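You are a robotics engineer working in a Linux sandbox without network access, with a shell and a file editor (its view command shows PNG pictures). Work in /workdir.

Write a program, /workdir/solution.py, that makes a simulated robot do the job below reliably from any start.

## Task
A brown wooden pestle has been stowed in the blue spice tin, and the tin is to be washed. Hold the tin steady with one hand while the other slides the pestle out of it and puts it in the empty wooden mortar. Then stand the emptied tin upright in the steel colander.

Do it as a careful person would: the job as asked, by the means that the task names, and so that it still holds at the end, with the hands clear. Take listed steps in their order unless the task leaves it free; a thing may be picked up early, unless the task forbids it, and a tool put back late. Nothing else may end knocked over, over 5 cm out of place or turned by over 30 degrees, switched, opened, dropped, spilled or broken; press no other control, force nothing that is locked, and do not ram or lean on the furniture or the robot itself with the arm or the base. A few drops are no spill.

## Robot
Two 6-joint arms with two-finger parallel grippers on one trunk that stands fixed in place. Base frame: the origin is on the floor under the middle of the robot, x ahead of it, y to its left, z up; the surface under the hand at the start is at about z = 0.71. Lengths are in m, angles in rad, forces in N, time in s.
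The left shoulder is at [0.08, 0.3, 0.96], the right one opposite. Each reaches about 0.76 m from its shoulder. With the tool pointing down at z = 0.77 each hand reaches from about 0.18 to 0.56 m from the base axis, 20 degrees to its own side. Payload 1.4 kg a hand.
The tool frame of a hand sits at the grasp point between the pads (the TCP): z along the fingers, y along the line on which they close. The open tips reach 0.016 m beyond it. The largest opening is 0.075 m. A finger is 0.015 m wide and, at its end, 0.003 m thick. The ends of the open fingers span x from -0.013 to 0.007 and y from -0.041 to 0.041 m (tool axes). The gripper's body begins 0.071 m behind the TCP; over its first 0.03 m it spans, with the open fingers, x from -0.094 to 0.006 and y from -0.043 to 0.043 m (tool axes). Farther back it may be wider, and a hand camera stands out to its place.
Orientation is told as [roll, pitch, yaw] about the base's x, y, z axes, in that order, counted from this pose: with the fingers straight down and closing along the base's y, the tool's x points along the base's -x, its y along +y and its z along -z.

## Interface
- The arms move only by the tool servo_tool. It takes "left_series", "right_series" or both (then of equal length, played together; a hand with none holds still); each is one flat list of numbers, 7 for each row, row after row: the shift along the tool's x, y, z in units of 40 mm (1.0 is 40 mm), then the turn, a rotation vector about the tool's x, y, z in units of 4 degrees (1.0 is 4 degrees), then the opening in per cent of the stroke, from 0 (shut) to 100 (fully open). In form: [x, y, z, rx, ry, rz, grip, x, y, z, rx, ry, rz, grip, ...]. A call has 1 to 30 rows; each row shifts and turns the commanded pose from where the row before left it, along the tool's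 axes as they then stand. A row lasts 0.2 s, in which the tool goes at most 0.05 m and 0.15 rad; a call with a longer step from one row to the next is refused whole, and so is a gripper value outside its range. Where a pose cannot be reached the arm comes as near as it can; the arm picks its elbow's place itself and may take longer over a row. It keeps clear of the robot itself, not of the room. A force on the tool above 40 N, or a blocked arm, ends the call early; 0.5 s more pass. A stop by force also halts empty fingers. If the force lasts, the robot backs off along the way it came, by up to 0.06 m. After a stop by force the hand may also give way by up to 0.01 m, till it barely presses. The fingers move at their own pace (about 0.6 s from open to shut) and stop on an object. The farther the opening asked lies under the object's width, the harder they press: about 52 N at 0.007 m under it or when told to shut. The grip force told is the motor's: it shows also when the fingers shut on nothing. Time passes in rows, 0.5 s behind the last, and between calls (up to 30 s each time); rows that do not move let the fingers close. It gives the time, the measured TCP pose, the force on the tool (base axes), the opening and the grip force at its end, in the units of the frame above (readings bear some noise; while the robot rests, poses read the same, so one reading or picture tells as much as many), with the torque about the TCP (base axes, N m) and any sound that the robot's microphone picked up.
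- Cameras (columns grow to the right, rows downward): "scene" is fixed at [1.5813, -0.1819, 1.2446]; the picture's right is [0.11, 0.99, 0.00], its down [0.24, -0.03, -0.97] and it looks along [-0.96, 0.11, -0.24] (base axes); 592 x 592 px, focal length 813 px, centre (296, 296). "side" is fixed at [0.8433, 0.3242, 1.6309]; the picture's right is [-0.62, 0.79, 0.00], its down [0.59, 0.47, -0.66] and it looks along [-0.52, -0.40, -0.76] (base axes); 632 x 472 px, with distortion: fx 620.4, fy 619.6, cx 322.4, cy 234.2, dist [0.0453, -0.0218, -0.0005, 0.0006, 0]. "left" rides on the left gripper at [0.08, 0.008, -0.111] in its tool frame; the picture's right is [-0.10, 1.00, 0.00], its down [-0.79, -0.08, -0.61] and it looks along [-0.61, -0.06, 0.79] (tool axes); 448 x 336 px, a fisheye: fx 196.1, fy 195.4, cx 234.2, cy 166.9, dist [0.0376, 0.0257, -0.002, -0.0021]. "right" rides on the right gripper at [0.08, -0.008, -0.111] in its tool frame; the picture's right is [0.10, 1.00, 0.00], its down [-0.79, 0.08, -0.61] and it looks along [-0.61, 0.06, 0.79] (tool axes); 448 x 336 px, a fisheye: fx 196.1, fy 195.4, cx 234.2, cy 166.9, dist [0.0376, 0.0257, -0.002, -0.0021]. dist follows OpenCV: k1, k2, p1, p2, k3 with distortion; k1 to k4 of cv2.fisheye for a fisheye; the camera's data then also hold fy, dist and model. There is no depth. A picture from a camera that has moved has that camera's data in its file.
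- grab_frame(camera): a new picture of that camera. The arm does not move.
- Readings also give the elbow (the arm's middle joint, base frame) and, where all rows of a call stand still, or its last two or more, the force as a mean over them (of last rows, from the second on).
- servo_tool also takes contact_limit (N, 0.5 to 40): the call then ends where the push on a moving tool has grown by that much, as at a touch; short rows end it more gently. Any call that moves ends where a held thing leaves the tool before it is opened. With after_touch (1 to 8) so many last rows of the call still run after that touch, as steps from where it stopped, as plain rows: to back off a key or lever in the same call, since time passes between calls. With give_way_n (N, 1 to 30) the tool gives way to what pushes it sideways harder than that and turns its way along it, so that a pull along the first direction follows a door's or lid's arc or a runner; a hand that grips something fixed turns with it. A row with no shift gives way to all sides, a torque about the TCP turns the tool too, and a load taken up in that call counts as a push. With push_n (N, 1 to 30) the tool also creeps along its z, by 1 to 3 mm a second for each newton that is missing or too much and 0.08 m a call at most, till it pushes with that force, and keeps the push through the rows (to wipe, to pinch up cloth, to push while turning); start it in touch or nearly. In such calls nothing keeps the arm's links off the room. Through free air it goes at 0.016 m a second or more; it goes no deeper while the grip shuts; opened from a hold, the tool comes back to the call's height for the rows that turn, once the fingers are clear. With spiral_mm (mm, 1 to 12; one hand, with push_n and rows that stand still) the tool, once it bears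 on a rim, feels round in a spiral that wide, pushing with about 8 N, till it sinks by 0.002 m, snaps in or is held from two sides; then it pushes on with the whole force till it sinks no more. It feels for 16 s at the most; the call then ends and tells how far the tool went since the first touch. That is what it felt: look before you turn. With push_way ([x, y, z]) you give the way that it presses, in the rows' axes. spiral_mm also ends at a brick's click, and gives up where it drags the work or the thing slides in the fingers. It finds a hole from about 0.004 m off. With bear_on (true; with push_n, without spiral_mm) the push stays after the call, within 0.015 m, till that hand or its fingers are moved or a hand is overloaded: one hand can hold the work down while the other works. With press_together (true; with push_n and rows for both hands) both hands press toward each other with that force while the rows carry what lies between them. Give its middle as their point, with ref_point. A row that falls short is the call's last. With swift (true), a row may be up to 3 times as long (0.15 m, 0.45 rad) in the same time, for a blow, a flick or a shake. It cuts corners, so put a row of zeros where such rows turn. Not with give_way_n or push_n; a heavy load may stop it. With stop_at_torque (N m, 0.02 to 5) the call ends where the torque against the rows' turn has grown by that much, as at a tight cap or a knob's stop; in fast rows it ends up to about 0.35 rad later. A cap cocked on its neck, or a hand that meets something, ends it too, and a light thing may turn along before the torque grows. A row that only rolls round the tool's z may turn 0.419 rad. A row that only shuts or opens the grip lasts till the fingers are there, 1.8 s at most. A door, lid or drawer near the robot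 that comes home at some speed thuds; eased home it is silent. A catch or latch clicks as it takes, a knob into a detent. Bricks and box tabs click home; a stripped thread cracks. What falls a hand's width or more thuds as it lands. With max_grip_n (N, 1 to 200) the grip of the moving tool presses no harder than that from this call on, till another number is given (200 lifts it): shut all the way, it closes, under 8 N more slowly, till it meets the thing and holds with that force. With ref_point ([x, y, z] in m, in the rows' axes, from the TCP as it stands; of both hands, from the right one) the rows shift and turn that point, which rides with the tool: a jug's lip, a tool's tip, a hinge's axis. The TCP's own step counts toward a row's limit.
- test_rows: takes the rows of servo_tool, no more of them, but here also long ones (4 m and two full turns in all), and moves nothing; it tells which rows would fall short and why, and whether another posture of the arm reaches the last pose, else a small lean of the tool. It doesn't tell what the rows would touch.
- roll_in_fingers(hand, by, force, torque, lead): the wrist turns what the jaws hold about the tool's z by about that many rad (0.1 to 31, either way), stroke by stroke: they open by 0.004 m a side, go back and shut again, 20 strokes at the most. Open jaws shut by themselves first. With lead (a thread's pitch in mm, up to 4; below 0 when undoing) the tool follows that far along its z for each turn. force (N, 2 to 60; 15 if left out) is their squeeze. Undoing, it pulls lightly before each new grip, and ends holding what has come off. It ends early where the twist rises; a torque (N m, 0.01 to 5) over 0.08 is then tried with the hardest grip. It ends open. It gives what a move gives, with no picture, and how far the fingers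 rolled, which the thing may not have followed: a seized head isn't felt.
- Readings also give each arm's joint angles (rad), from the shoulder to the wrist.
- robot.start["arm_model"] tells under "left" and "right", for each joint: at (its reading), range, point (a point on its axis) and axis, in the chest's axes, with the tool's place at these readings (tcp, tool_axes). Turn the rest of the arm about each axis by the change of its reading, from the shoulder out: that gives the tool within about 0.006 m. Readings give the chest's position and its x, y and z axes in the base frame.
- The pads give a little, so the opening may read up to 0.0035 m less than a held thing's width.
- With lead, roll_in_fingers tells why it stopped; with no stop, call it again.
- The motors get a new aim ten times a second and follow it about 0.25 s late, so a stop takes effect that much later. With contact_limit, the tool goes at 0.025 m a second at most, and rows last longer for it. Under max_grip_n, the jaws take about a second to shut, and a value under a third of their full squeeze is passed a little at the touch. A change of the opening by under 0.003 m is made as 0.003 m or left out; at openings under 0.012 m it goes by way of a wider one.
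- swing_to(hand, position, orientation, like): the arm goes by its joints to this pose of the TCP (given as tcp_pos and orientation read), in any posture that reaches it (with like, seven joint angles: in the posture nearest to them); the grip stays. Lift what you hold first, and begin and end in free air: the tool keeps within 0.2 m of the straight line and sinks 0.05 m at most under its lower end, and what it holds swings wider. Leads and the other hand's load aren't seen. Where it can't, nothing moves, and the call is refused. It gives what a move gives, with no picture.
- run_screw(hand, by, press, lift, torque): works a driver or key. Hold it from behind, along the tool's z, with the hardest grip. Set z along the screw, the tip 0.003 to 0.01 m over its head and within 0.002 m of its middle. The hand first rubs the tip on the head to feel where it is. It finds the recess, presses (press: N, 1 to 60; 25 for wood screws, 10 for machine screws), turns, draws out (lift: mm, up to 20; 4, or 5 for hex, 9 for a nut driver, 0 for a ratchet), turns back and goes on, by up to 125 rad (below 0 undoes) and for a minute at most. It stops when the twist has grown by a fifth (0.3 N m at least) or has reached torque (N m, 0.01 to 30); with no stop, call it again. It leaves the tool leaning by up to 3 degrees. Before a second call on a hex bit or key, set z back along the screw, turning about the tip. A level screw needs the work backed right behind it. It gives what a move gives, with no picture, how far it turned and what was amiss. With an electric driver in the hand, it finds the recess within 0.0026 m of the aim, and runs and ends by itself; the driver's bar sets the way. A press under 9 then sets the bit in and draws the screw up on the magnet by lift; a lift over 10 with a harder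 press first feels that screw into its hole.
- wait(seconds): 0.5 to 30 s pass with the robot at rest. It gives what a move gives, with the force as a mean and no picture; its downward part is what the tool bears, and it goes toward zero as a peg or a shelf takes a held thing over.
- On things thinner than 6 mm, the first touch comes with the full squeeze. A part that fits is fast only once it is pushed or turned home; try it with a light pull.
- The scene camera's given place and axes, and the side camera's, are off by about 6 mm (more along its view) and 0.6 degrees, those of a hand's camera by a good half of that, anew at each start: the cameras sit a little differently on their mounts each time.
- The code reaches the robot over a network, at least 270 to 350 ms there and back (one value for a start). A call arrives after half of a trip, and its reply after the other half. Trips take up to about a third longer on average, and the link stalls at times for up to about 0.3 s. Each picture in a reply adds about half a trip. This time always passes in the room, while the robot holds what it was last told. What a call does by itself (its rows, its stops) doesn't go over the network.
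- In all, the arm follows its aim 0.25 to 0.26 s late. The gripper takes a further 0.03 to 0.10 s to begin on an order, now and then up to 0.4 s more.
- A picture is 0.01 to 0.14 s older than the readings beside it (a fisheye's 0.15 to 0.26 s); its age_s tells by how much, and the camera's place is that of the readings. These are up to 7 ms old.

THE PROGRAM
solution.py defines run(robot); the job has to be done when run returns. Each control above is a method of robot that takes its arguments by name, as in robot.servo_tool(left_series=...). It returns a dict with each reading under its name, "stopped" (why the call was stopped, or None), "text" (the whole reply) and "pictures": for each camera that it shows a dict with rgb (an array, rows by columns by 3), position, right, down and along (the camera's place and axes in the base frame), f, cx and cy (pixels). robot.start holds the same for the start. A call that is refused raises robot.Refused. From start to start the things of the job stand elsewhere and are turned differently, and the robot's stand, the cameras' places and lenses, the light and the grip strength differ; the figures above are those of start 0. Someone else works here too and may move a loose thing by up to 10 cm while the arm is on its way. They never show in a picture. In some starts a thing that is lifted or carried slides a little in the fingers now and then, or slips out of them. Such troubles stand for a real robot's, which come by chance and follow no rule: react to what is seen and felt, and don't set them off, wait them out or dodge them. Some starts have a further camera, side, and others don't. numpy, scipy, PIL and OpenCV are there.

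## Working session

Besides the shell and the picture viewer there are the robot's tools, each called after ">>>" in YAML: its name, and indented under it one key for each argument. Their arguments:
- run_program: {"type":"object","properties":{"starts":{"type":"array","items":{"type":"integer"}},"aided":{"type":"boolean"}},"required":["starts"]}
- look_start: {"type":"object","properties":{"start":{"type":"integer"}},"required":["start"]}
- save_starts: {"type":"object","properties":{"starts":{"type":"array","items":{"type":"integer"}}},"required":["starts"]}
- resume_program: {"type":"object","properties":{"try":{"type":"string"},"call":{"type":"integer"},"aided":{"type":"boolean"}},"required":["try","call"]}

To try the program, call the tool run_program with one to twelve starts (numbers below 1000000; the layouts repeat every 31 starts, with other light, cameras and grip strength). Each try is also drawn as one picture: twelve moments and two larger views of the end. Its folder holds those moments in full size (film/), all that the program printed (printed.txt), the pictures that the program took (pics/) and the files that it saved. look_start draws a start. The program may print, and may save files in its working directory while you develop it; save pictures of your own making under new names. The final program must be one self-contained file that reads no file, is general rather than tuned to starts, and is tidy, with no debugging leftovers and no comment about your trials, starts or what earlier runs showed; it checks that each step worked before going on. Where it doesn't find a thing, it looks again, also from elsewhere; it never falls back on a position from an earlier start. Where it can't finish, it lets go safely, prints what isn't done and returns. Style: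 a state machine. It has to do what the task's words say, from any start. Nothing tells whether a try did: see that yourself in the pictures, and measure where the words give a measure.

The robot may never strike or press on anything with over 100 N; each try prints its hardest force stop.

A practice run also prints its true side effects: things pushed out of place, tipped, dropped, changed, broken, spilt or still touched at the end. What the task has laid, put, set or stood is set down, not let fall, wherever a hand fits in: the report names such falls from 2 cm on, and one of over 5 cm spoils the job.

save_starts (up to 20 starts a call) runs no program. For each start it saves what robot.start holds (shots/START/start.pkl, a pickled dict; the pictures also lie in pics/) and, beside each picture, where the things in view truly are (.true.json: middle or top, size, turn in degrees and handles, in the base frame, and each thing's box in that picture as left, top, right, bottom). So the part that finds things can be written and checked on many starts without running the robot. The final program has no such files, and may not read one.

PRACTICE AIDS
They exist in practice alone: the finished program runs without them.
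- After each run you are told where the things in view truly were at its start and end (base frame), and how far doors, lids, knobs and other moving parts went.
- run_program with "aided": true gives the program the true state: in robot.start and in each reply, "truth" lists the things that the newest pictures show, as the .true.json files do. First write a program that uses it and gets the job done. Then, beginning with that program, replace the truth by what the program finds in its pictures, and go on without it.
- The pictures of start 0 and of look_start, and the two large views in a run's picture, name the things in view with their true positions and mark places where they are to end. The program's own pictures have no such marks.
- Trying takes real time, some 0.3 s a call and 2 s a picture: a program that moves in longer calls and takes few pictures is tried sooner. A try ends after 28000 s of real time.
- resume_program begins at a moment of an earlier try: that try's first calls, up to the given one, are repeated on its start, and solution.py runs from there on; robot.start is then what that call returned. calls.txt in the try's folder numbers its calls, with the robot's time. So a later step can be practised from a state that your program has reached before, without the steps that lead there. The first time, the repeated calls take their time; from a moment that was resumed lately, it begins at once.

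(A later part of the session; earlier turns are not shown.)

View /workdir/dev/m1.png

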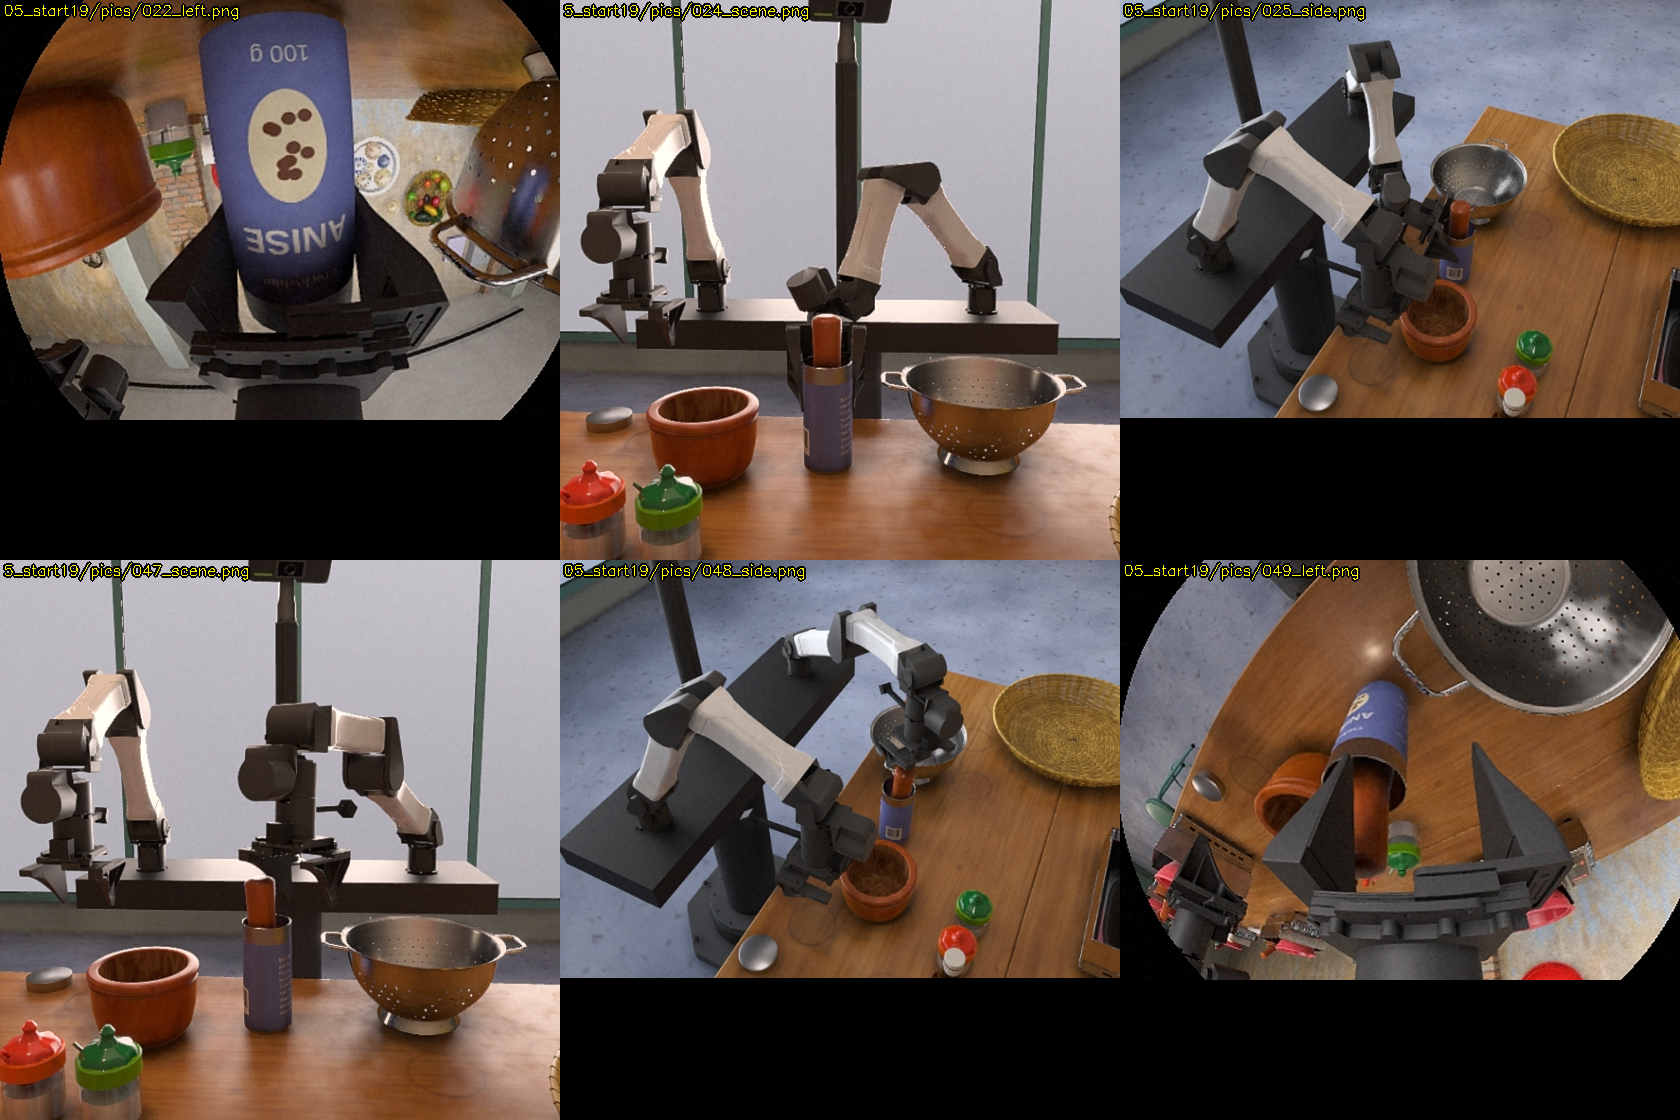

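```bash
cd /workdir; ls; ls src dev runs; cat src/a_geom.py src/b_see.py
```

```text
dev
pics
runs
shots
solution.py
src
start0
summ.py
dev:
base.py
build.sh
cam.py
cls.py
feas.py
feas2.py
fing.py
fing2.py
lag.py
lib.py
m1.png
m2.png
mont.py
surv0.py
x1.py

runs:
003_start0
004_start1
005_start19

src:
a_geom.py
b_see.py
c_arm.py
d_hand.py
e_world.py
import cv2
import numpy as np
from scipy.spatial.transform import Rotation

TABLE = 0.71
UP = np.array([0.0, 0.0, 1.0])
OPEN = 0.075
HANDS = ("left", "right")


# ---------------------------------------------------------------- geometry

def unit(v):
    return v / (np.linalg.norm(v, axis=-1, keepdims=True) + 1e-12)


def ramp(x, zero, one):
    return np.clip((x - zero) / (one - zero), 0.0, 1.0)


def turn(vector):
    return Rotation.from_rotvec(vector).as_matrix()


def turn_of(matrix):
    return Rotation.from_matrix(matrix).as_rotvec()


def heading(v):
    return np.degrees(np.arctan2(v[1], v[0]))


def level(azimuth):
    return np.array([np.cos(np.radians(azimuth)), np.sin(np.radians(azimuth)), 0.0])


def pointing(azimuth, pitch):
    """Tool axes with the fingers along an azimuth, pitched down, closing level (degrees)."""
    z = level(azimuth) * np.cos(np.radians(pitch)) - UP * np.sin(np.radians(pitch))
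    y = level(azimuth + 90)
    return np.column_stack([np.cross(y, z), y, z])


def along(corners, step):
    """Evenly spaced points on a polyline."""
    corners = np.asarray(corners, float)
    way = np.r_[0, np.cumsum(np.linalg.norm(np.diff(corners, axis=0), axis=1))]
    at = np.linspace(0, way[-1], max(2, int(way[-1] / step) + 1))
    return np.column_stack([np.interp(at, way, c) for c in corners.T])


def ring(radius, height, start=0.0, end=2 * np.pi, count=72):
    a = np.linspace(start, end, count, endpoint=False) + (end - start) / count / 2
    return np.column_stack([radius * np.cos(a), radius * np.sin(a), np.full(count, height)])


class Pose:
    """A place p and axes R in the base frame."""

    def __init__(self, p, R=np.eye(3)):
        self.p, self.R = np.array(p, float), np.array(R, float)

    def out(self, local):
        return self.p + np.asarray(local) @ self.R.T

    def into(self, points):
        return (np.asarray(points) - self.p) @ self.R

    def then(self, other):
        return Pose(self.out(other.p), self.R @ other.R)

    def inverse(self):
        return Pose(-self.p @ self.R, self.R.T)

    def shifted(self, shift):
        return Pose(self.p + shift, self.R)

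    def toward(self, other, part):
        return Pose(self.p + part * (other.p - self.p), turn(part * turn_of(other.R @ self.R.T)) @ self.R)

    @property
    def axis(self):
        return self.R[:, 2]

    @property
    def tilt(self):
        return np.degrees(np.arccos(np.clip(self.R[2, 2], -1, 1)))


class Body(Pose):
    """A pose to be fitted, with how far it may lie from its first guess (m and degrees)."""

    def __init__(self, pose, shift, angle):
        super().__init__(pose.p, pose.R)
        self.guess = Pose(pose.p, pose.R)
        self.spread = np.r_[np.broadcast_to(shift, 3), np.radians(np.broadcast_to(angle, 3))] + 1e-5
        self.doubt = self.spread.copy()


# ---------------------------------------------------------------- colours
# A colour is (log brightness, log red/green, log blue/green).

def colours(rgb):
    logs = np.log(rgb + 8.0)
    return np.log(rgb.mean(-1) + 8.0), logs[..., 0] - logs[..., 1], logs[..., 2] - logs[..., 1]


def blue(c):
    return ramp(c[2], 0.03, 0.18) * ramp(c[1] + c[2], 0.08, 0.24) * ramp(c[1], 0.5, 0.35)


def brown(c):
    return ramp(c[1], 0.42, 0.60) * ramp(c[2], -0.15, -0.35)


def grey(c):
    return ramp(abs(c[1] - 0.04), 0.26, 0.14) * ramp(abs(c[2] + 0.02), 0.30, 0.16)


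def blue_edge(inner, outer):
    return blue(inner) * ramp(inner[2] - outer[2] + 0.5 * np.minimum(inner[1] - outer[1], 0.2), 0.04, 0.2)


def brown_edge(inner, outer):
    return ramp(inner[1], 0.35, 0.55) * ramp(inner[1] - outer[1], 0.04, 0.22)


def hollow_edge(inner, outer):
    return ramp(inner[1], 0.25, 0.42) * ramp(outer[0] - inner[0], 0.08, 0.35)


def steel_edge(inner, outer):
    warmer = (outer[1] - outer[2]) - (inner[1] - inner[2])
    return grey(inner) * np.maximum(ramp(abs(warmer), 0.12, 0.45), 0.5 * ramp(inner[0] - outer[0], 0.2, 0.6))


def finger_edge(inner, outer):
    warmer = (outer[1] - outer[2]) - (inner[1] - inner[2])
    return grey(inner) * ramp(inner[0], 5.0, 4.7) * np.maximum(ramp(warmer, 0.1, 0.4), ramp(outer[0] - inner[0], 0.2, 0.6))


# ---------------------------------------------------------------- shapes
# Shapes are turned about their own z with the foot at the origin. outlines(eye) gives, for an eye in
# these axes, curves as (points, a point on the inner side, edge test); patches gives (points, colour, weight).

def silhouette(profile, eye, step):
    points = np.vstack([ring(r, h) for r, h in profile])
    ahead = unit(points.mean(0) - eye)
    across = unit(np.cross(ahead, [0.3, 0.2, 0.93]))
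    rays = points - eye
    flat = np.column_stack([rays @ across, rays @ np.cross(ahead, across)]) / np.maximum(rays @ ahead, 1e-3)[:, None]
    hull = cv2.convexHull((1000 * flat).astype(np.float32), returnPoints=False).ravel()
    return along(points[np.r_[hull, hull[0]]], step)


class Tin:
    name, radius, height, label = "tin", 0.036, 0.16, 0.14

    def outlines(self, eye):
        facing = np.arctan2(eye[1], eye[0])
        half = np.arccos(min(0.99, self.radius / np.hypot(eye[0], eye[1])))
        middle = np.array([0, 0, self.label / 2])
        curves = []
        for a in (facing - half, facing + half):
            x, y = self.radius * np.cos(a), self.radius * np.sin(a)
            curves.append((along([(x, y, 0.008), (x, y, self.label - 0.005)], 0.004), middle, blue_edge))
        for h in (0.003, self.label):
            arc = ring(self.radius, h, facing - 0.85 * half, facing + 0.85 * half, 18)
            curves.append((arc, arc * [1, 1, 0] + middle, blue_edge))
        return curves

    def patches(self, eye):
        facing = np.arctan2(eye[1], eye[0])
        front = np.vstack([ring(self.radius, h, facing - 1.0, facing + 1.0, 4) for h in np.linspace(0.015, 0.125, 6)])
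        return [(front, blue, 1.0), (silhouette([(0.055, -0.02), (0.055, 0.16)], eye, 0.025), blue, -0.8)]


class Pestle:
    name, radius, height = "pestle", 0.020, 0.224
    profile = [(0.012, 0.0), (0.020, 0.008), (0.0225, 0.03), (0.020, 0.215), (0.016, 0.222), (0.008, 0.224)]

    def __init__(self, above=0.0):
        self.above = above

    def outlines(self, eye):
        points = silhouette(self.profile, eye, 0.004)
        return [(points, points * [0, 0, 0.9] + [0, 0, 0.011], brown_edge, points[:, 2] >= self.above)]


class Mortar:
    name, radius, height, mouth = "mortar", 0.078, 0.103, 0.061
    profile = [(0.052, 0.0), (0.061, 0.012), (0.068, 0.035), (0.073, 0.065), (0.077, 0.092), (0.074, 0.100)]

    def outlines(self, eye):
        curves = [(silhouette(self.profile, eye, 0.008), np.array([0, 0, 0.05]), brown_edge)]
        if eye[2] > self.height + 0.2 * np.hypot(eye[0], eye[1]):
            curves.append((ring(self.mouth, 0.101, count=48), np.array([0, 0, 0.101]), hollow_edge))
        return curves

    def patches(self, eye):
        inside = np.vstack([silhouette([(0.04, 0.01), (0.066, 0.092)], eye, 0.02), ring(0.03, 0.06, count=6)])
        return [(inside, brown, 1.0), (silhouette([(0.075, -0.015), (0.1, 0.115)], eye, 0.025), brown, -0.8)]


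class Colander:
    name, radius, height, floor = "colander", 0.118, 0.120, 0.025

    def outlines(self, eye):
        return [(ring(self.radius, self.height), np.array([0, 0, self.height]), steel_edge)]

    def patches(self, eye):
        inside = np.vstack([ring(0.1, self.height, count=24), ring(0.05, self.height, count=8)])
        return [(inside, grey, 1.0), (ring(0.14, self.height, count=32), grey, -1.0)]


class Fingers:
    """The edges of a hand's open fingers that its own camera sees, in the tool's axes."""
    name = "fingers"
    inner = [(-0.001, 0.0375, 0.0145), (-0.007, 0.0375, 0.012), (-0.021, 0.0375, -0.004), (-0.039, 0.0385, -0.024)]
    outer = [(0.005, 0.0413, 0.012), (0.005, 0.0442, -0.005), (0.005, 0.0532, -0.030), (0.005, 0.0592, -0.045)]

    def outlines(self, eye):
        return [(along(np.multiply(edge, [1, side, 1]), 0.003), np.array([0.005, side * 0.040, -0.03]), finger_edge)
                for edge in (self.inner, self.outer) for side in (-1, 1)]


# ---------------------------------------------------------------- pictures

class View:
    """A picture. Its camera rides at `mount` on `body`; `screen` holds balls (x, y, z, r) that hide things."""

    def __init__(self, picture, body, mount, screen=None):
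        self.lens, self.body, self.mount, self.screen = picture, body, mount, screen
        self.rgb = cv2.GaussianBlur(picture["rgb"].astype(np.float32), (0, 0), 0.6)
        self.soft = cv2.GaussianBlur(self.rgb, (0, 0), 1.2)
        self.focal = picture["f"]

    @property
    def camera(self):
        return self.body.then(self.mount)

    def project(self, points):
        lens, q = self.lens, self.camera.into(points)
        k = lens.get("dist")
        if lens.get("model") == "fisheye":
            r = np.hypot(q[..., 0], q[..., 1]) + 1e-12
            a = np.minimum(np.arctan2(r, q[..., 2]), 1.6)
            scale = a * (1 + a ** 2 * np.polyval(k[::-1], a ** 2)) / r
            x, y = q[..., 0] * scale, q[..., 1] * scale
        else:
            x, y = (np.clip(q[..., i] / np.maximum(q[..., 2], 1e-3), -1.5, 1.5) for i in (0, 1))
            if k is not None:
                rr = x * x + y * y
                scale = 1 + rr * (k[0] + rr * (k[1] + rr * k[4]))
                x, y = (x * scale + 2 * k[2] * x * y + k[3] * (rr + 2 * x * x),
                        y * scale + 2 * k[3] * x * y + k[2] * (rr + 2 * y * y))
        return np.stack([self.focal * x + lens["cx"], lens.get("fy", self.focal) * y + lens["cy"]], -1)

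    def sample(self, image, pixels):
        flat = pixels.reshape(-1, pixels.shape[-2], 2).astype(np.float32)
        values = cv2.remap(image, flat[..., 0], flat[..., 1], cv2.INTER_LINEAR, borderMode=cv2.BORDER_REPLICATE)
        return values.reshape(pixels.shape[:-1] + image.shape[2:])

    def shows(self, points, pixels):
        """Which points lie in the picture and are not hidden by the robot."""
        rows, columns = self.rgb.shape[:2]
        seen = (pixels > 3).all(-1) & (pixels < [columns - 4, rows - 4]).all(-1)
        if self.lens.get("model") == "fisheye":
            seen &= np.hypot(pixels[..., 0] - self.lens["cx"], pixels[..., 1] - self.lens["cy"]) < 1.12 * self.focal
        if self.screen is not None:
            far = np.linalg.norm(points - self.camera.p, axis=-1)
            spot = np.clip(pixels.astype(int), 0, [columns - 1, rows - 1])
            seen &= far < self.screen[spot[..., 1], spot[..., 0]]
        return seen

    def hide_behind(self, balls):
        """Notes for each pixel how far off the nearest of these balls is."""
        self.screen = np.full(self.rgb.shape[:2], 9.0, np.float32)
        far = np.linalg.norm(balls[:, :3] - self.camera.p, axis=1)
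        pixels = self.project(balls[:, :3])
        ahead = self.camera.into(balls[:, :3])[:, 2] > 0.02
        for i in np.argsort(-far):
            if ahead[i]:
                size = int(self.focal * balls[i, 3] / far[i]) + 3
                cv2.circle(self.screen, tuple(int(v) for v in pixels[i]), size, float(far[i]) - 0.05, -1)


class Sighting:
    """The outline of one shape, at one body, in one view."""

    def __init__(self, view, shape, body):
        self.view, self.shape, self.body = view, shape, body
        self.offset = np.zeros(2)
        self.support, self.count = 0.0, 0

    def trace(self):
        """The visible outline as it is expected: own points, pixels, outward normals and edge tests."""
        view, parts = self.view, []
        for points, inner, test, *wanted in self.shape.outlines(self.body.into(view.camera.p)):
            world = self.body.out(points)
            pixels = view.project(world)
            normals = unit(np.gradient(pixels, axis=0))[:, ::-1] * [1, -1]
            inward = view.project(self.body.out(points + 0.1 * (inner - points))) - pixels
            normals *= -np.sign((normals * inward).sum(1, keepdims=True))
            keep = view.shows(world, pixels + self.offset) & (wanted[0] if wanted else True)
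            if keep.any():
                parts.append((points[keep], pixels[keep] + self.offset, normals[keep], test))
        return parts

    def slide(self, reach):
        """Slides the outline over the picture by up to `reach` pixels to where it fits best."""
        steps = np.arange(-int(reach / 2), int(reach / 2) + 1) * 2.0
        shifts = np.stack(np.meshgrid(steps, steps), -1).reshape(-1, 1, 2)
        score = np.zeros(len(shifts))
        for _, pixels, normals, test in self.trace():
            inner, outer = (colours(self.view.sample(self.view.soft, pixels + shifts + d * normals)) for d in (-2.5, 2.5))
            score += test(inner, outer).sum(1)
        score *= 1 - 0.15 * (shifts[:, 0] ** 2).sum(1) / reach ** 2
        self.offset = shifts[score.argmax(), 0] if score.max() > 0 else np.zeros(2)

    def measure(self, reach):
        """Finds, across each point of the outline, the best edge within `reach` pixels."""
        way = np.arange(-reach - 3.5, reach + 3.6, 0.5)
        found = []
        for points, pixels, normals, test in self.trace():
            rgb = self.view.sample(self.view.rgb, pixels[:, None] + way[:, None] * normals[:, None])
            last = len(way) - 7

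            def at(shift):
                return rgb[:, 7 + shift:last + shift]

            change = at(2) + at(1) - at(-1) - at(-2)
            slope = np.sqrt(((change - 0.6 * change.mean(-1, keepdims=True)) ** 2).sum(-1))
            fit = test(colours((at(-3) + at(-5)) / 2), colours((at(3) + at(5)) / 2))
            peak = np.zeros_like(fit)
            peak[:, 1:-1] = (slope[:, 1:-1] >= slope[:, :-2]) & (slope[:, 1:-1] > slope[:, 2:])
            fit = fit * peak * slope / (slope + 12)
            best = np.clip((fit * (1 - 0.4 * (way[7:last] / reach) ** 2)).argmax(1), 1, last - 9)
            each = np.arange(len(best))
            a, b, c = (slope[each, best + d] for d in (-1, 0, 1))
            across = way[7 + best] + 0.5 * np.clip((a - c) / np.minimum(2 * (a - 2 * b + c), -1e-6), -0.5, 0.5)
            found.append((points, pixels + across[:, None] * normals, normals, ramp(fit[each, best], 0.1, 0.5)))
        self.offset = np.zeros(2)
        self.count = sum(len(part[0]) for part in found)
        if found:
            self.points, self.edges, self.normals, self.weights = map(np.concatenate, zip(*found))

    def misses(self, shift=0.0):
        """How many pixels the outline lies beside the edges found."""
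        return ((self.view.project(self.body.out(self.points) + shift) - self.edges) * self.normals).sum(1)


def adjust(sightings, tolerance):
    """Moves the bodies of things and cameras so that the outlines meet their edges. Returns their covariance."""
    bodies = list({id(b): b for s in sightings for b in (s.body, s.view.body)}.values())
    slot = {id(b): np.arange(6 * i, 6 * i + 6) for i, b in enumerate(bodies)}
    firmness = np.concatenate([b.spread for b in bodies]) ** -2.0
    for _ in range(4):
        normal = np.diag(firmness)
        pull = -firmness * np.concatenate([np.r_[b.p - b.guess.p, turn_of(b.R @ b.guess.R.T)] for b in bodies])
        for s in sightings:
            if not s.count:
                continue
            miss = s.misses()
            slope = np.column_stack([s.misses(d) - miss for d in 1e-5 * np.eye(3)]) / 1e-5
            world = s.body.out(s.points)
            rows = np.hstack([slope, np.cross(world - s.body.p, slope), -slope, -np.cross(world - s.view.body.p, slope)])
            weight = s.weights / (1 + (miss / tolerance) ** 2) ** 2 / max(1.5, tolerance) ** 2
            both = np.r_[slot[id(s.body)], slot[id(s.view.body)]]
            normal[np.ix_(both, both)] += rows.T @ (weight[:, None] * rows)
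            pull[both] -= rows.T @ (weight * miss)
        step = np.linalg.solve(normal, pull)
        for b in bodies:
            b.p, b.R = b.p + step[slot[id(b)][:3]], turn(step[slot[id(b)][3:]]) @ b.R
    doubt = np.sqrt(np.diag(np.linalg.inv(normal)))
    for b in bodies:
        b.doubt = doubt[slot[id(b)]]


def fit(sightings, slack):
    """Fits the sightings together; `slack` is how far (m) an outline may lie from where it is expected."""
    for s in sightings:
        view = s.view
        distance = np.linalg.norm(s.body.p - view.camera.p)
        s.slide(np.clip(view.focal * (slack / distance + 1.5 * view.body.spread[3:].max()), 4, 44))
    for reach, tolerances in ((6, (40, 15, 6)), (6, (3,)), (4, (2,)), (3, (1.5,))):
        for s in sightings:
            s.measure(reach)
        for tolerance in tolerances:
            adjust(sightings, tolerance)
    for s in sightings:
        s.support = (s.weights * (abs(s.misses()) < 1.5)).sum() if s.count else 0.0


def search(views, shape, spots):
    """The spot (a foot on the table) at which the views best show the shape's colours, and its score."""
    total, shown = np.zeros(len(spots)), np.zeros(len(spots))
    cells = np.floor(spots[:, :2] / 0.12) @ [1, 1000]
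    for view in views:
        maps = {colour: colour(colours(view.soft)).astype(np.float32) for _, colour, _ in shape.patches(np.ones(3))}
        for cell in np.unique(cells):
            here = cells == cell
            score, share = 0.0, 1.0
            for points, colour, weight in shape.patches(view.camera.p - spots[here].mean(0)):
                world = spots[here, None] + points
                pixels = view.project(world)
                seen = view.shows(world, pixels)
                values = view.sample(maps[colour], pixels)
                score = score + weight * (values * seen).sum(1) / np.maximum(seen.sum(1), 1)
                share = np.minimum(share, seen.mean(1))
            total[here] += score * share
            shown[here] += share
    total /= shown + 0.5
    return spots[total.argmax()], total.max()
```

```bash
cd /workdir; cat src/c_arm.py src/d_hand.py src/e_world.py; cat dev/build.sh dev/x1.py dev/lib.py
```

```text
# ---------------------------------------------------------------- the robot's shape

def balls_on(corners, radius):
    points = along(corners, 0.7 * radius)
    return np.column_stack([points, np.full(len(points), radius)])


def hand_balls(width=OPEN):
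    """Balls (x, y, z, r) that fill a hand, in the tool's axes."""
    parts = []
    for z, back in zip((0.013, 0.005, -0.005, -0.017, -0.030, -0.043, -0.056),
                       (-0.007, -0.012, -0.019, -0.029, -0.040, -0.058, -0.085)):
        r = np.interp(z, [-0.056, -0.005, 0.013], [0.012, 0.005, 0.003])
        for side in (-1, 1):
            parts.append(balls_on([(0.006 - r, side * (width / 2 + r), z), (back, side * (width / 2 + r), z)], r))
    for x in np.linspace(-0.085, -0.003, 6):
        parts.append(balls_on([(x, -0.036, -0.072), (x, 0.036, -0.072)], 0.012))
    parts += [balls_on([(-0.044, 0, -0.1), (-0.044, 0, -0.18)], 0.031), balls_on([(-0.1, 0, -0.16), (-0.1, 0, -0.17)], 0.036),
              balls_on([(-0.014, 0, -0.118), (0.08, 0, -0.118)], 0.008), balls_on([(0.088, -0.007, -0.119), (0.088, 0.007, -0.119)], 0.016)]
    return np.vstack(parts)


def placed(balls, pose):
    return np.column_stack([pose.out(balls[:, :3]), balls[:, 3]])


class Chain:
    """The joints of one arm."""

    def __init__(self, model, chest):
        used = [i for i, axis in enumerate(model["axis"]) if np.any(axis)]
        self.used = used
        self.rest = np.array(model["at"])[used]
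        self.limits = np.array(model["range"])[used]
        self.points = chest.out(np.array(model["point"])[used])
        self.axes = unit(np.array(model["axis"])[used] @ chest.R.T)
        self.tool = chest.then(Pose(model["tcp"], Rotation.from_matrix(np.transpose(model["tool_axes"])).as_matrix()))

    def forward(self, angles):
        """The tool's pose and each joint's point and axis."""
        moved, points, axes = Pose(np.zeros(3)), [], []
        for R, point, axis in zip(turn(self.axes * (angles - self.rest)[:, None]), self.points, self.axes):
            points.append(moved.out(point))
            axes.append(moved.R @ axis)
            moved = moved.then(Pose(point - R @ point, R))
        return moved.then(self.tool), np.array(points), np.array(axes)

    def solve(self, goal, angles=None, margin=1.0):
        """Joint angles that reach the goal with the elbow bent and clear of the joints' ends, or None."""
        angles = self.rest.copy() if angles is None else angles.copy()
        for _ in range(25):
            tool, points, axes = self.forward(angles)
            miss = np.r_[goal.p - tool.p, 0.2 * turn_of(goal.R @ tool.R.T)]
            if np.linalg.norm(miss) < 1e-4:
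                span = np.linalg.norm(points[3] - points[1]) / np.linalg.norm(np.diff(points[1:4], axis=0), axis=1).sum()
                return angles if span < 1 - 0.02 * margin else None
            slope = np.vstack([np.cross(axes, tool.p - points).T, 0.2 * axes.T])
            step = np.linalg.solve(slope.T @ slope + 1e-4 * np.eye(len(angles)), slope.T @ miss)
            angles = np.clip(angles + step / max(1.0, 2 * abs(step).max()), self.limits[:, 0] + 0.1 * margin, self.limits[:, 1] - 0.1 * margin)
        return None

    def balls(self, angles):
        return balls_on(self.forward(angles)[1][1:5], 0.04)


# ---------------------------------------------------------------- moving

class Trouble(Exception):
    """A step did not work."""


class Hand:
    """One arm: what it reads, where it truly is, and how it is moved."""
    PLAY = np.array([0.0048, 0.008, 0.0085, 0.007, 0.007, 0.005])  # how far friction lets a joint trail its aim

    def __init__(self, robot, name):
        self.robot, self.name = robot, name
        chest = Pose(robot.start["chest position"], np.transpose(robot.start["chest axes"]))
        self.chain = Chain(robot.start["arm_model"][name], chest)
        self.error = Pose(np.zeros(3))  # true pose against read pose, as last seen
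        self.trail = np.zeros(6)
        self.opening = OPEN
        self.mount = None
        self.read(robot.start)

    def read(self, reply):
        name = self.name
        axes = Rotation.from_euler("xyz", reply[name + "_orientation"]).as_matrix() @ np.diag([-1.0, 1.0, -1.0])
        self.reading = Pose(reply[name + "_tcp_pos"], axes)
        self.angles = np.array(reply[name + "_joint angles"])[self.chain.used]
        self.width = reply[name + "_grip_width"]
        self.squeeze = reply[name + "_grasp_force"]
        self.force = np.array(reply.get(name + "_mean force", reply[name + "_wrist_force"]))

    @property
    def pose(self):
        return Pose(self.reading.p + self.error.p, self.error.R @ self.reading.R)

    @pose.setter
    def pose(self, seen):
        self.error = Pose(seen.p - self.reading.p, seen.R @ self.reading.R.T)

    def balls(self):
        return np.vstack([self.chain.balls(self.angles), placed(hand_balls(self.width), self.pose)])

    def send(self, rows, **options):
        reply = self.robot.servo_tool(**{self.name + "_series": [float(v) for row in rows for v in row]}, **options)
        self.read(reply)
        return reply["stopped"]

    def grip(self, opening, **options):
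        self.opening = opening
        return self.send([[0, 0, 0, 0, 0, 0, 100 * opening / OPEN]] * 2, **options)

    def move(self, goals, pace=0.03, **options):
        """Goes straight from goal to goal by `pace` (m) a row. Returns why it was stopped, or None."""
        poses, last = [], self.pose
        for goal in goals:
            size = max(np.linalg.norm(goal.p - last.p), 0.28 * np.linalg.norm(turn_of(goal.R @ last.R.T)))
            count = int(size / pace) + 1
            poses += [last.toward(goal, (i + 1) / count) for i in range(count)]
            last = goal
        while poses:
            stopped = self.follow(poses[:28], options)
            if stopped:
                return stopped
            poses = poses[28:]
        return None

    def follow(self, poses, options):
        """One call along the poses, each joint being led by as much as it is going to trail."""
        start, trail = self.angles, self.trail.copy()
        angles = moved = start
        aim, rows = self.chain.forward(start + trail)[0], []
        read, modelled = self.reading, self.chain.forward(start)[0]
        path = []
        for pose in poses:
            wanted = Pose(pose.p - self.error.p + modelled.p - read.p, modelled.R @ read.R.T @ self.error.R.T @ pose.R)
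            angles = self.chain.solve(wanted, angles, margin=0.0)
            if angles is None:
                raise Trouble(f"the {self.name} hand cannot reach {np.round(pose.p, 2)}")
            path.append(angles)
        for i, angles in enumerate(path):
            change = path[min(i + 1, len(path) - 1)] - moved
            going = abs(change) > 0.0015
            trail = np.where(going, np.sign(change) * self.PLAY, trail)
            moved = np.where(going, angles, moved)
            step = aim.inverse().then(self.chain.forward(moved + trail)[0])
            parts = int(max(np.linalg.norm(step.p) / 0.048, np.linalg.norm(turn_of(step.R)) / 0.145)) + 1
            for part in range(parts):
                piece = Pose(np.zeros(3)).toward(step, part / parts).inverse().then(Pose(np.zeros(3)).toward(step, (part + 1) / parts))
                rows.append([*(piece.p / 0.04), *(np.degrees(turn_of(piece.R)) / 4), 100 * self.opening / OPEN])
            aim = aim.then(step)
        stopped = None
        while rows and not stopped:
            stopped, rows = self.send(rows[:30], **options), rows[30:]
        self.trail = trail * (not stopped)
        return stopped


# ---------------------------------------------------------------- looking

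def camera_pose(picture):
    axes = np.column_stack([picture["right"], picture["down"], picture["along"]])
    return Pose(picture["position"], Rotation.from_matrix(axes).as_matrix())


def table_spots():
    x, y = np.meshgrid(np.arange(0.25, 0.9, 0.01), np.arange(-0.6, 0.6, 0.01))
    return np.column_stack([x.ravel(), y.ravel(), np.full(x.size, TABLE)])


class Eyes:
    """The cameras. They keep the hands' true poses up to date."""

    def __init__(self, robot, hands):
        self.robot, self.hands = robot, hands
        self.fixed = {name: Body(camera_pose(picture), 0.006, 0.5)
                      for name, picture in robot.start["pictures"].items() if name not in hands}
        self.all = [*self.fixed, *hands]
        self.fingers = {name: [] for name in hands}

    def take(self, name):
        return self.robot.grab_frame(camera=name)["pictures"][name]

    def learn_mount(self, hand, picture):
        """Finds where the hand's camera sits from where it sees the open fingers."""
        hand.mount = hand.mount or Body(hand.reading.inverse().then(camera_pose(picture)), 0.003, 0.4)
        self.fingers[hand.name].append(Sighting(View(picture, hand.mount, Pose(np.zeros(3))), Fingers(), Body(Pose(np.zeros(3)), 0, 0)))
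        fit(self.fingers[hand.name], 0.006)

    def view(self, name, picture=None):
        picture = picture or self.take(name)
        if name in self.hands:
            hand = self.hands[name]
            view = View(picture, Body(hand.pose, 0.005, 2.0), hand.mount)
        else:
            view = View(picture, self.fixed[name], Pose(np.zeros(3)))
        view.name = name
        view.hide_behind(np.vstack([hand.balls() for hand in self.hands.values()]))
        return view

    def believe(self, views):
        for view in views:
            if view.name in self.hands:
                self.hands[view.name].pose = view.body
#!/bin/bash
cd /workdir; cat src/[a-y]_*.py "$@" > solution.py

import pickle
LOG=[]
class Spy:
    def __init__(s,r): s.r=r; s.start=r.start; s.Refused=r.Refused; s.truth=r.start.get('truth'); LOG.append(('start',{},r.start))
    def __getattr__(s,n):
        f=getattr(s.r,n)
        def g(**k):
            r=f(**k); LOG.append((n,k,r)); s.truth=r.get('truth',s.truth); return r
        return g
    def true(s,n):
        for t in s.truth or []:
            if n in t['name'] and 'lid' not in t['name']: return t['centre'],t['tilt']
def mm(v): return np.round(np.asarray(v)*1000,1)
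def dg(R): return np.round(np.degrees(turn_of(R)),1)
def run(robot):
    robot=Spy(robot)
    try: exp(robot)
    finally: pickle.dump(LOG,open('log.pkl','wb'))
def exp(robot):
    H={h:Hand(robot,h) for h in HANDS}; L,Rr=H['left'],H['right']; E=Eyes(robot,H)
    for h in HANDS: E.learn_mount(H[h],robot.start['pictures'][h])
    V=[E.view(n,robot.start['pictures'][n]) for n in E.all]
    B={};S=[]
    for sh in(Tin(),Mortar(),Colander()):
        B[sh.name]=Body(Pose(search(V,sh,table_spots())[0]),[.03,.03,0],0); S+=[Sighting(v,sh,B[sh.name]) for v in V]
    fit(S,0.02); E.believe(V)
    for n in E.fixed: E.fixed[n]=Body(E.fixed[n],0.0005,0.03)
    print({k:b.p.round(4) for k,b in B.items()},robot.true('tin'))
    def look(h):
        V=[E.view(h.name)]; S=[Sighting(V[0],sh,Body(B[sh.name],[.002,.002,0] if sh.name!='tin' else 0,0)) for sh in(Tin(),Mortar(),Colander())]
        fit(S,0.015); E.believe(V)
        print('  look',mm(h.error.p),dg(h.error.R),[(round(s.support),s.count) for s in S],'tin in tool',mm(h.pose.into(np.r_[B['tin'].p[:2],h.pose.p[2]])),robot.true('tin'),robot.true('pestle'))
    def go(h,G,pace=0.03,**k):
        st=h.move(G,pace,**k); print('go',mm((h.pose.p-G[-1].p)@G[-1].R),dg(G[-1].R.T@h.pose.R),h.force,st)
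    tin=B['tin'].p
    az=10; G=Pose([*tin[:2],0.805],pointing(az,14)).shifted(-0.004*level(az)); d=level(az)
    go(L,[Pose([0.36,0.22,1.02],pointing(-10,50)),G.shifted(-0.06*d+0.15*UP)]); look(L)
    go(L,[G.shifted(-0.06*d+0.04*UP)]); look(L)
    for back in(0.06,0.06,0.045,0.045,0.025,0.0):
        go(L,[G.shifted(-back*d)],0.008); look(L)
    print(L.grip(0,max_grip_n=15),L.width,L.squeeze); look(L); print(robot.wait(seconds=1)['left_grip_width'])
    for n in E.fixed: E.take(n)
    L.grip(OPEN); robot.wait(seconds=0.5)
    go(L,[G.shifted(-0.06*d)],0.008); look(L)
    go(L,[G.shifted(-0.06*d+0.17*UP)])
    # probe of the finger's sloping edge with the pestle's top
    az=-32; d=level(az); P=Pose([*tin[:2],0.938-0.036],pointing(az,90)).shifted(0.043*level(az+90))
    go(L,[P.shifted(-0.11*d+0.07*UP),P.shifted(-0.11*d)]); look(L)
    for k in np.arange(0.10,0.02,-0.005):
        go(L,[P.shifted(-k*d)],0.005); 
        print('   pestle top in tool',mm(L.pose.into([*tin[:2],0.938])),robot.true('pestle'))
        t=robot.true('pestle')
        if t and t[1]>=2: break
    for n in E.all: E.take(n)
import glob,sys
sys.path.insert(0,'/workdir/dev')
for f in sorted(glob.glob('/workdir/src/[a-y]_*.py')): exec(compile(open(f).read(),f,'exec'))
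from cam import start; from mont import mont
import pickle,time
R0=np.diag([-1.,1,-1])
def rpose(r,h): return Pose(r[h+'_tcp_pos'],Rotation.from_euler('xyz',r[h+'_orientation']).as_matrix()@R0)
def cpose(c): return Pose(c['position'],Rotation.from_matrix(np.column_stack([c['right'],c['down'],c['along']])).as_matrix())
def draw(view,sights,k=2,box=None):
    im=cv2.resize(view.lens['rgb'][...,::-1],None,fx=k,fy=k,interpolation=cv2.INTER_CUBIC)
    if view.screen is not None:
        m=cv2.resize((view.screen<5).astype(np.uint8),None,fx=k,fy=k,interpolation=cv2.INTER_NEAREST)
        cv2.drawContours(im,cv2.findContours(m,cv2.RETR_LIST,cv2.CHAIN_APPROX_SIMPLE)[0],-1,(255,0,255),1)
    for s in sights:
        if s.view is not view or not s.count: continue
        for p in view.project(s.body.out(s.points)): cv2.circle(im,tuple(((p+.5)*k-.5).astype(int).tolist()),1,(0,255,0),-1)
        for p,w in zip(s.edges,s.weights):
            if w>0.3: cv2.circle(im,tuple(((p+.5)*k-.5).astype(int).tolist()),1,(0,255,255),-1)
    if box is not None: im=im[box[1]*k:box[3]*k,box[0]*k:box[2]*k]
    return im
```

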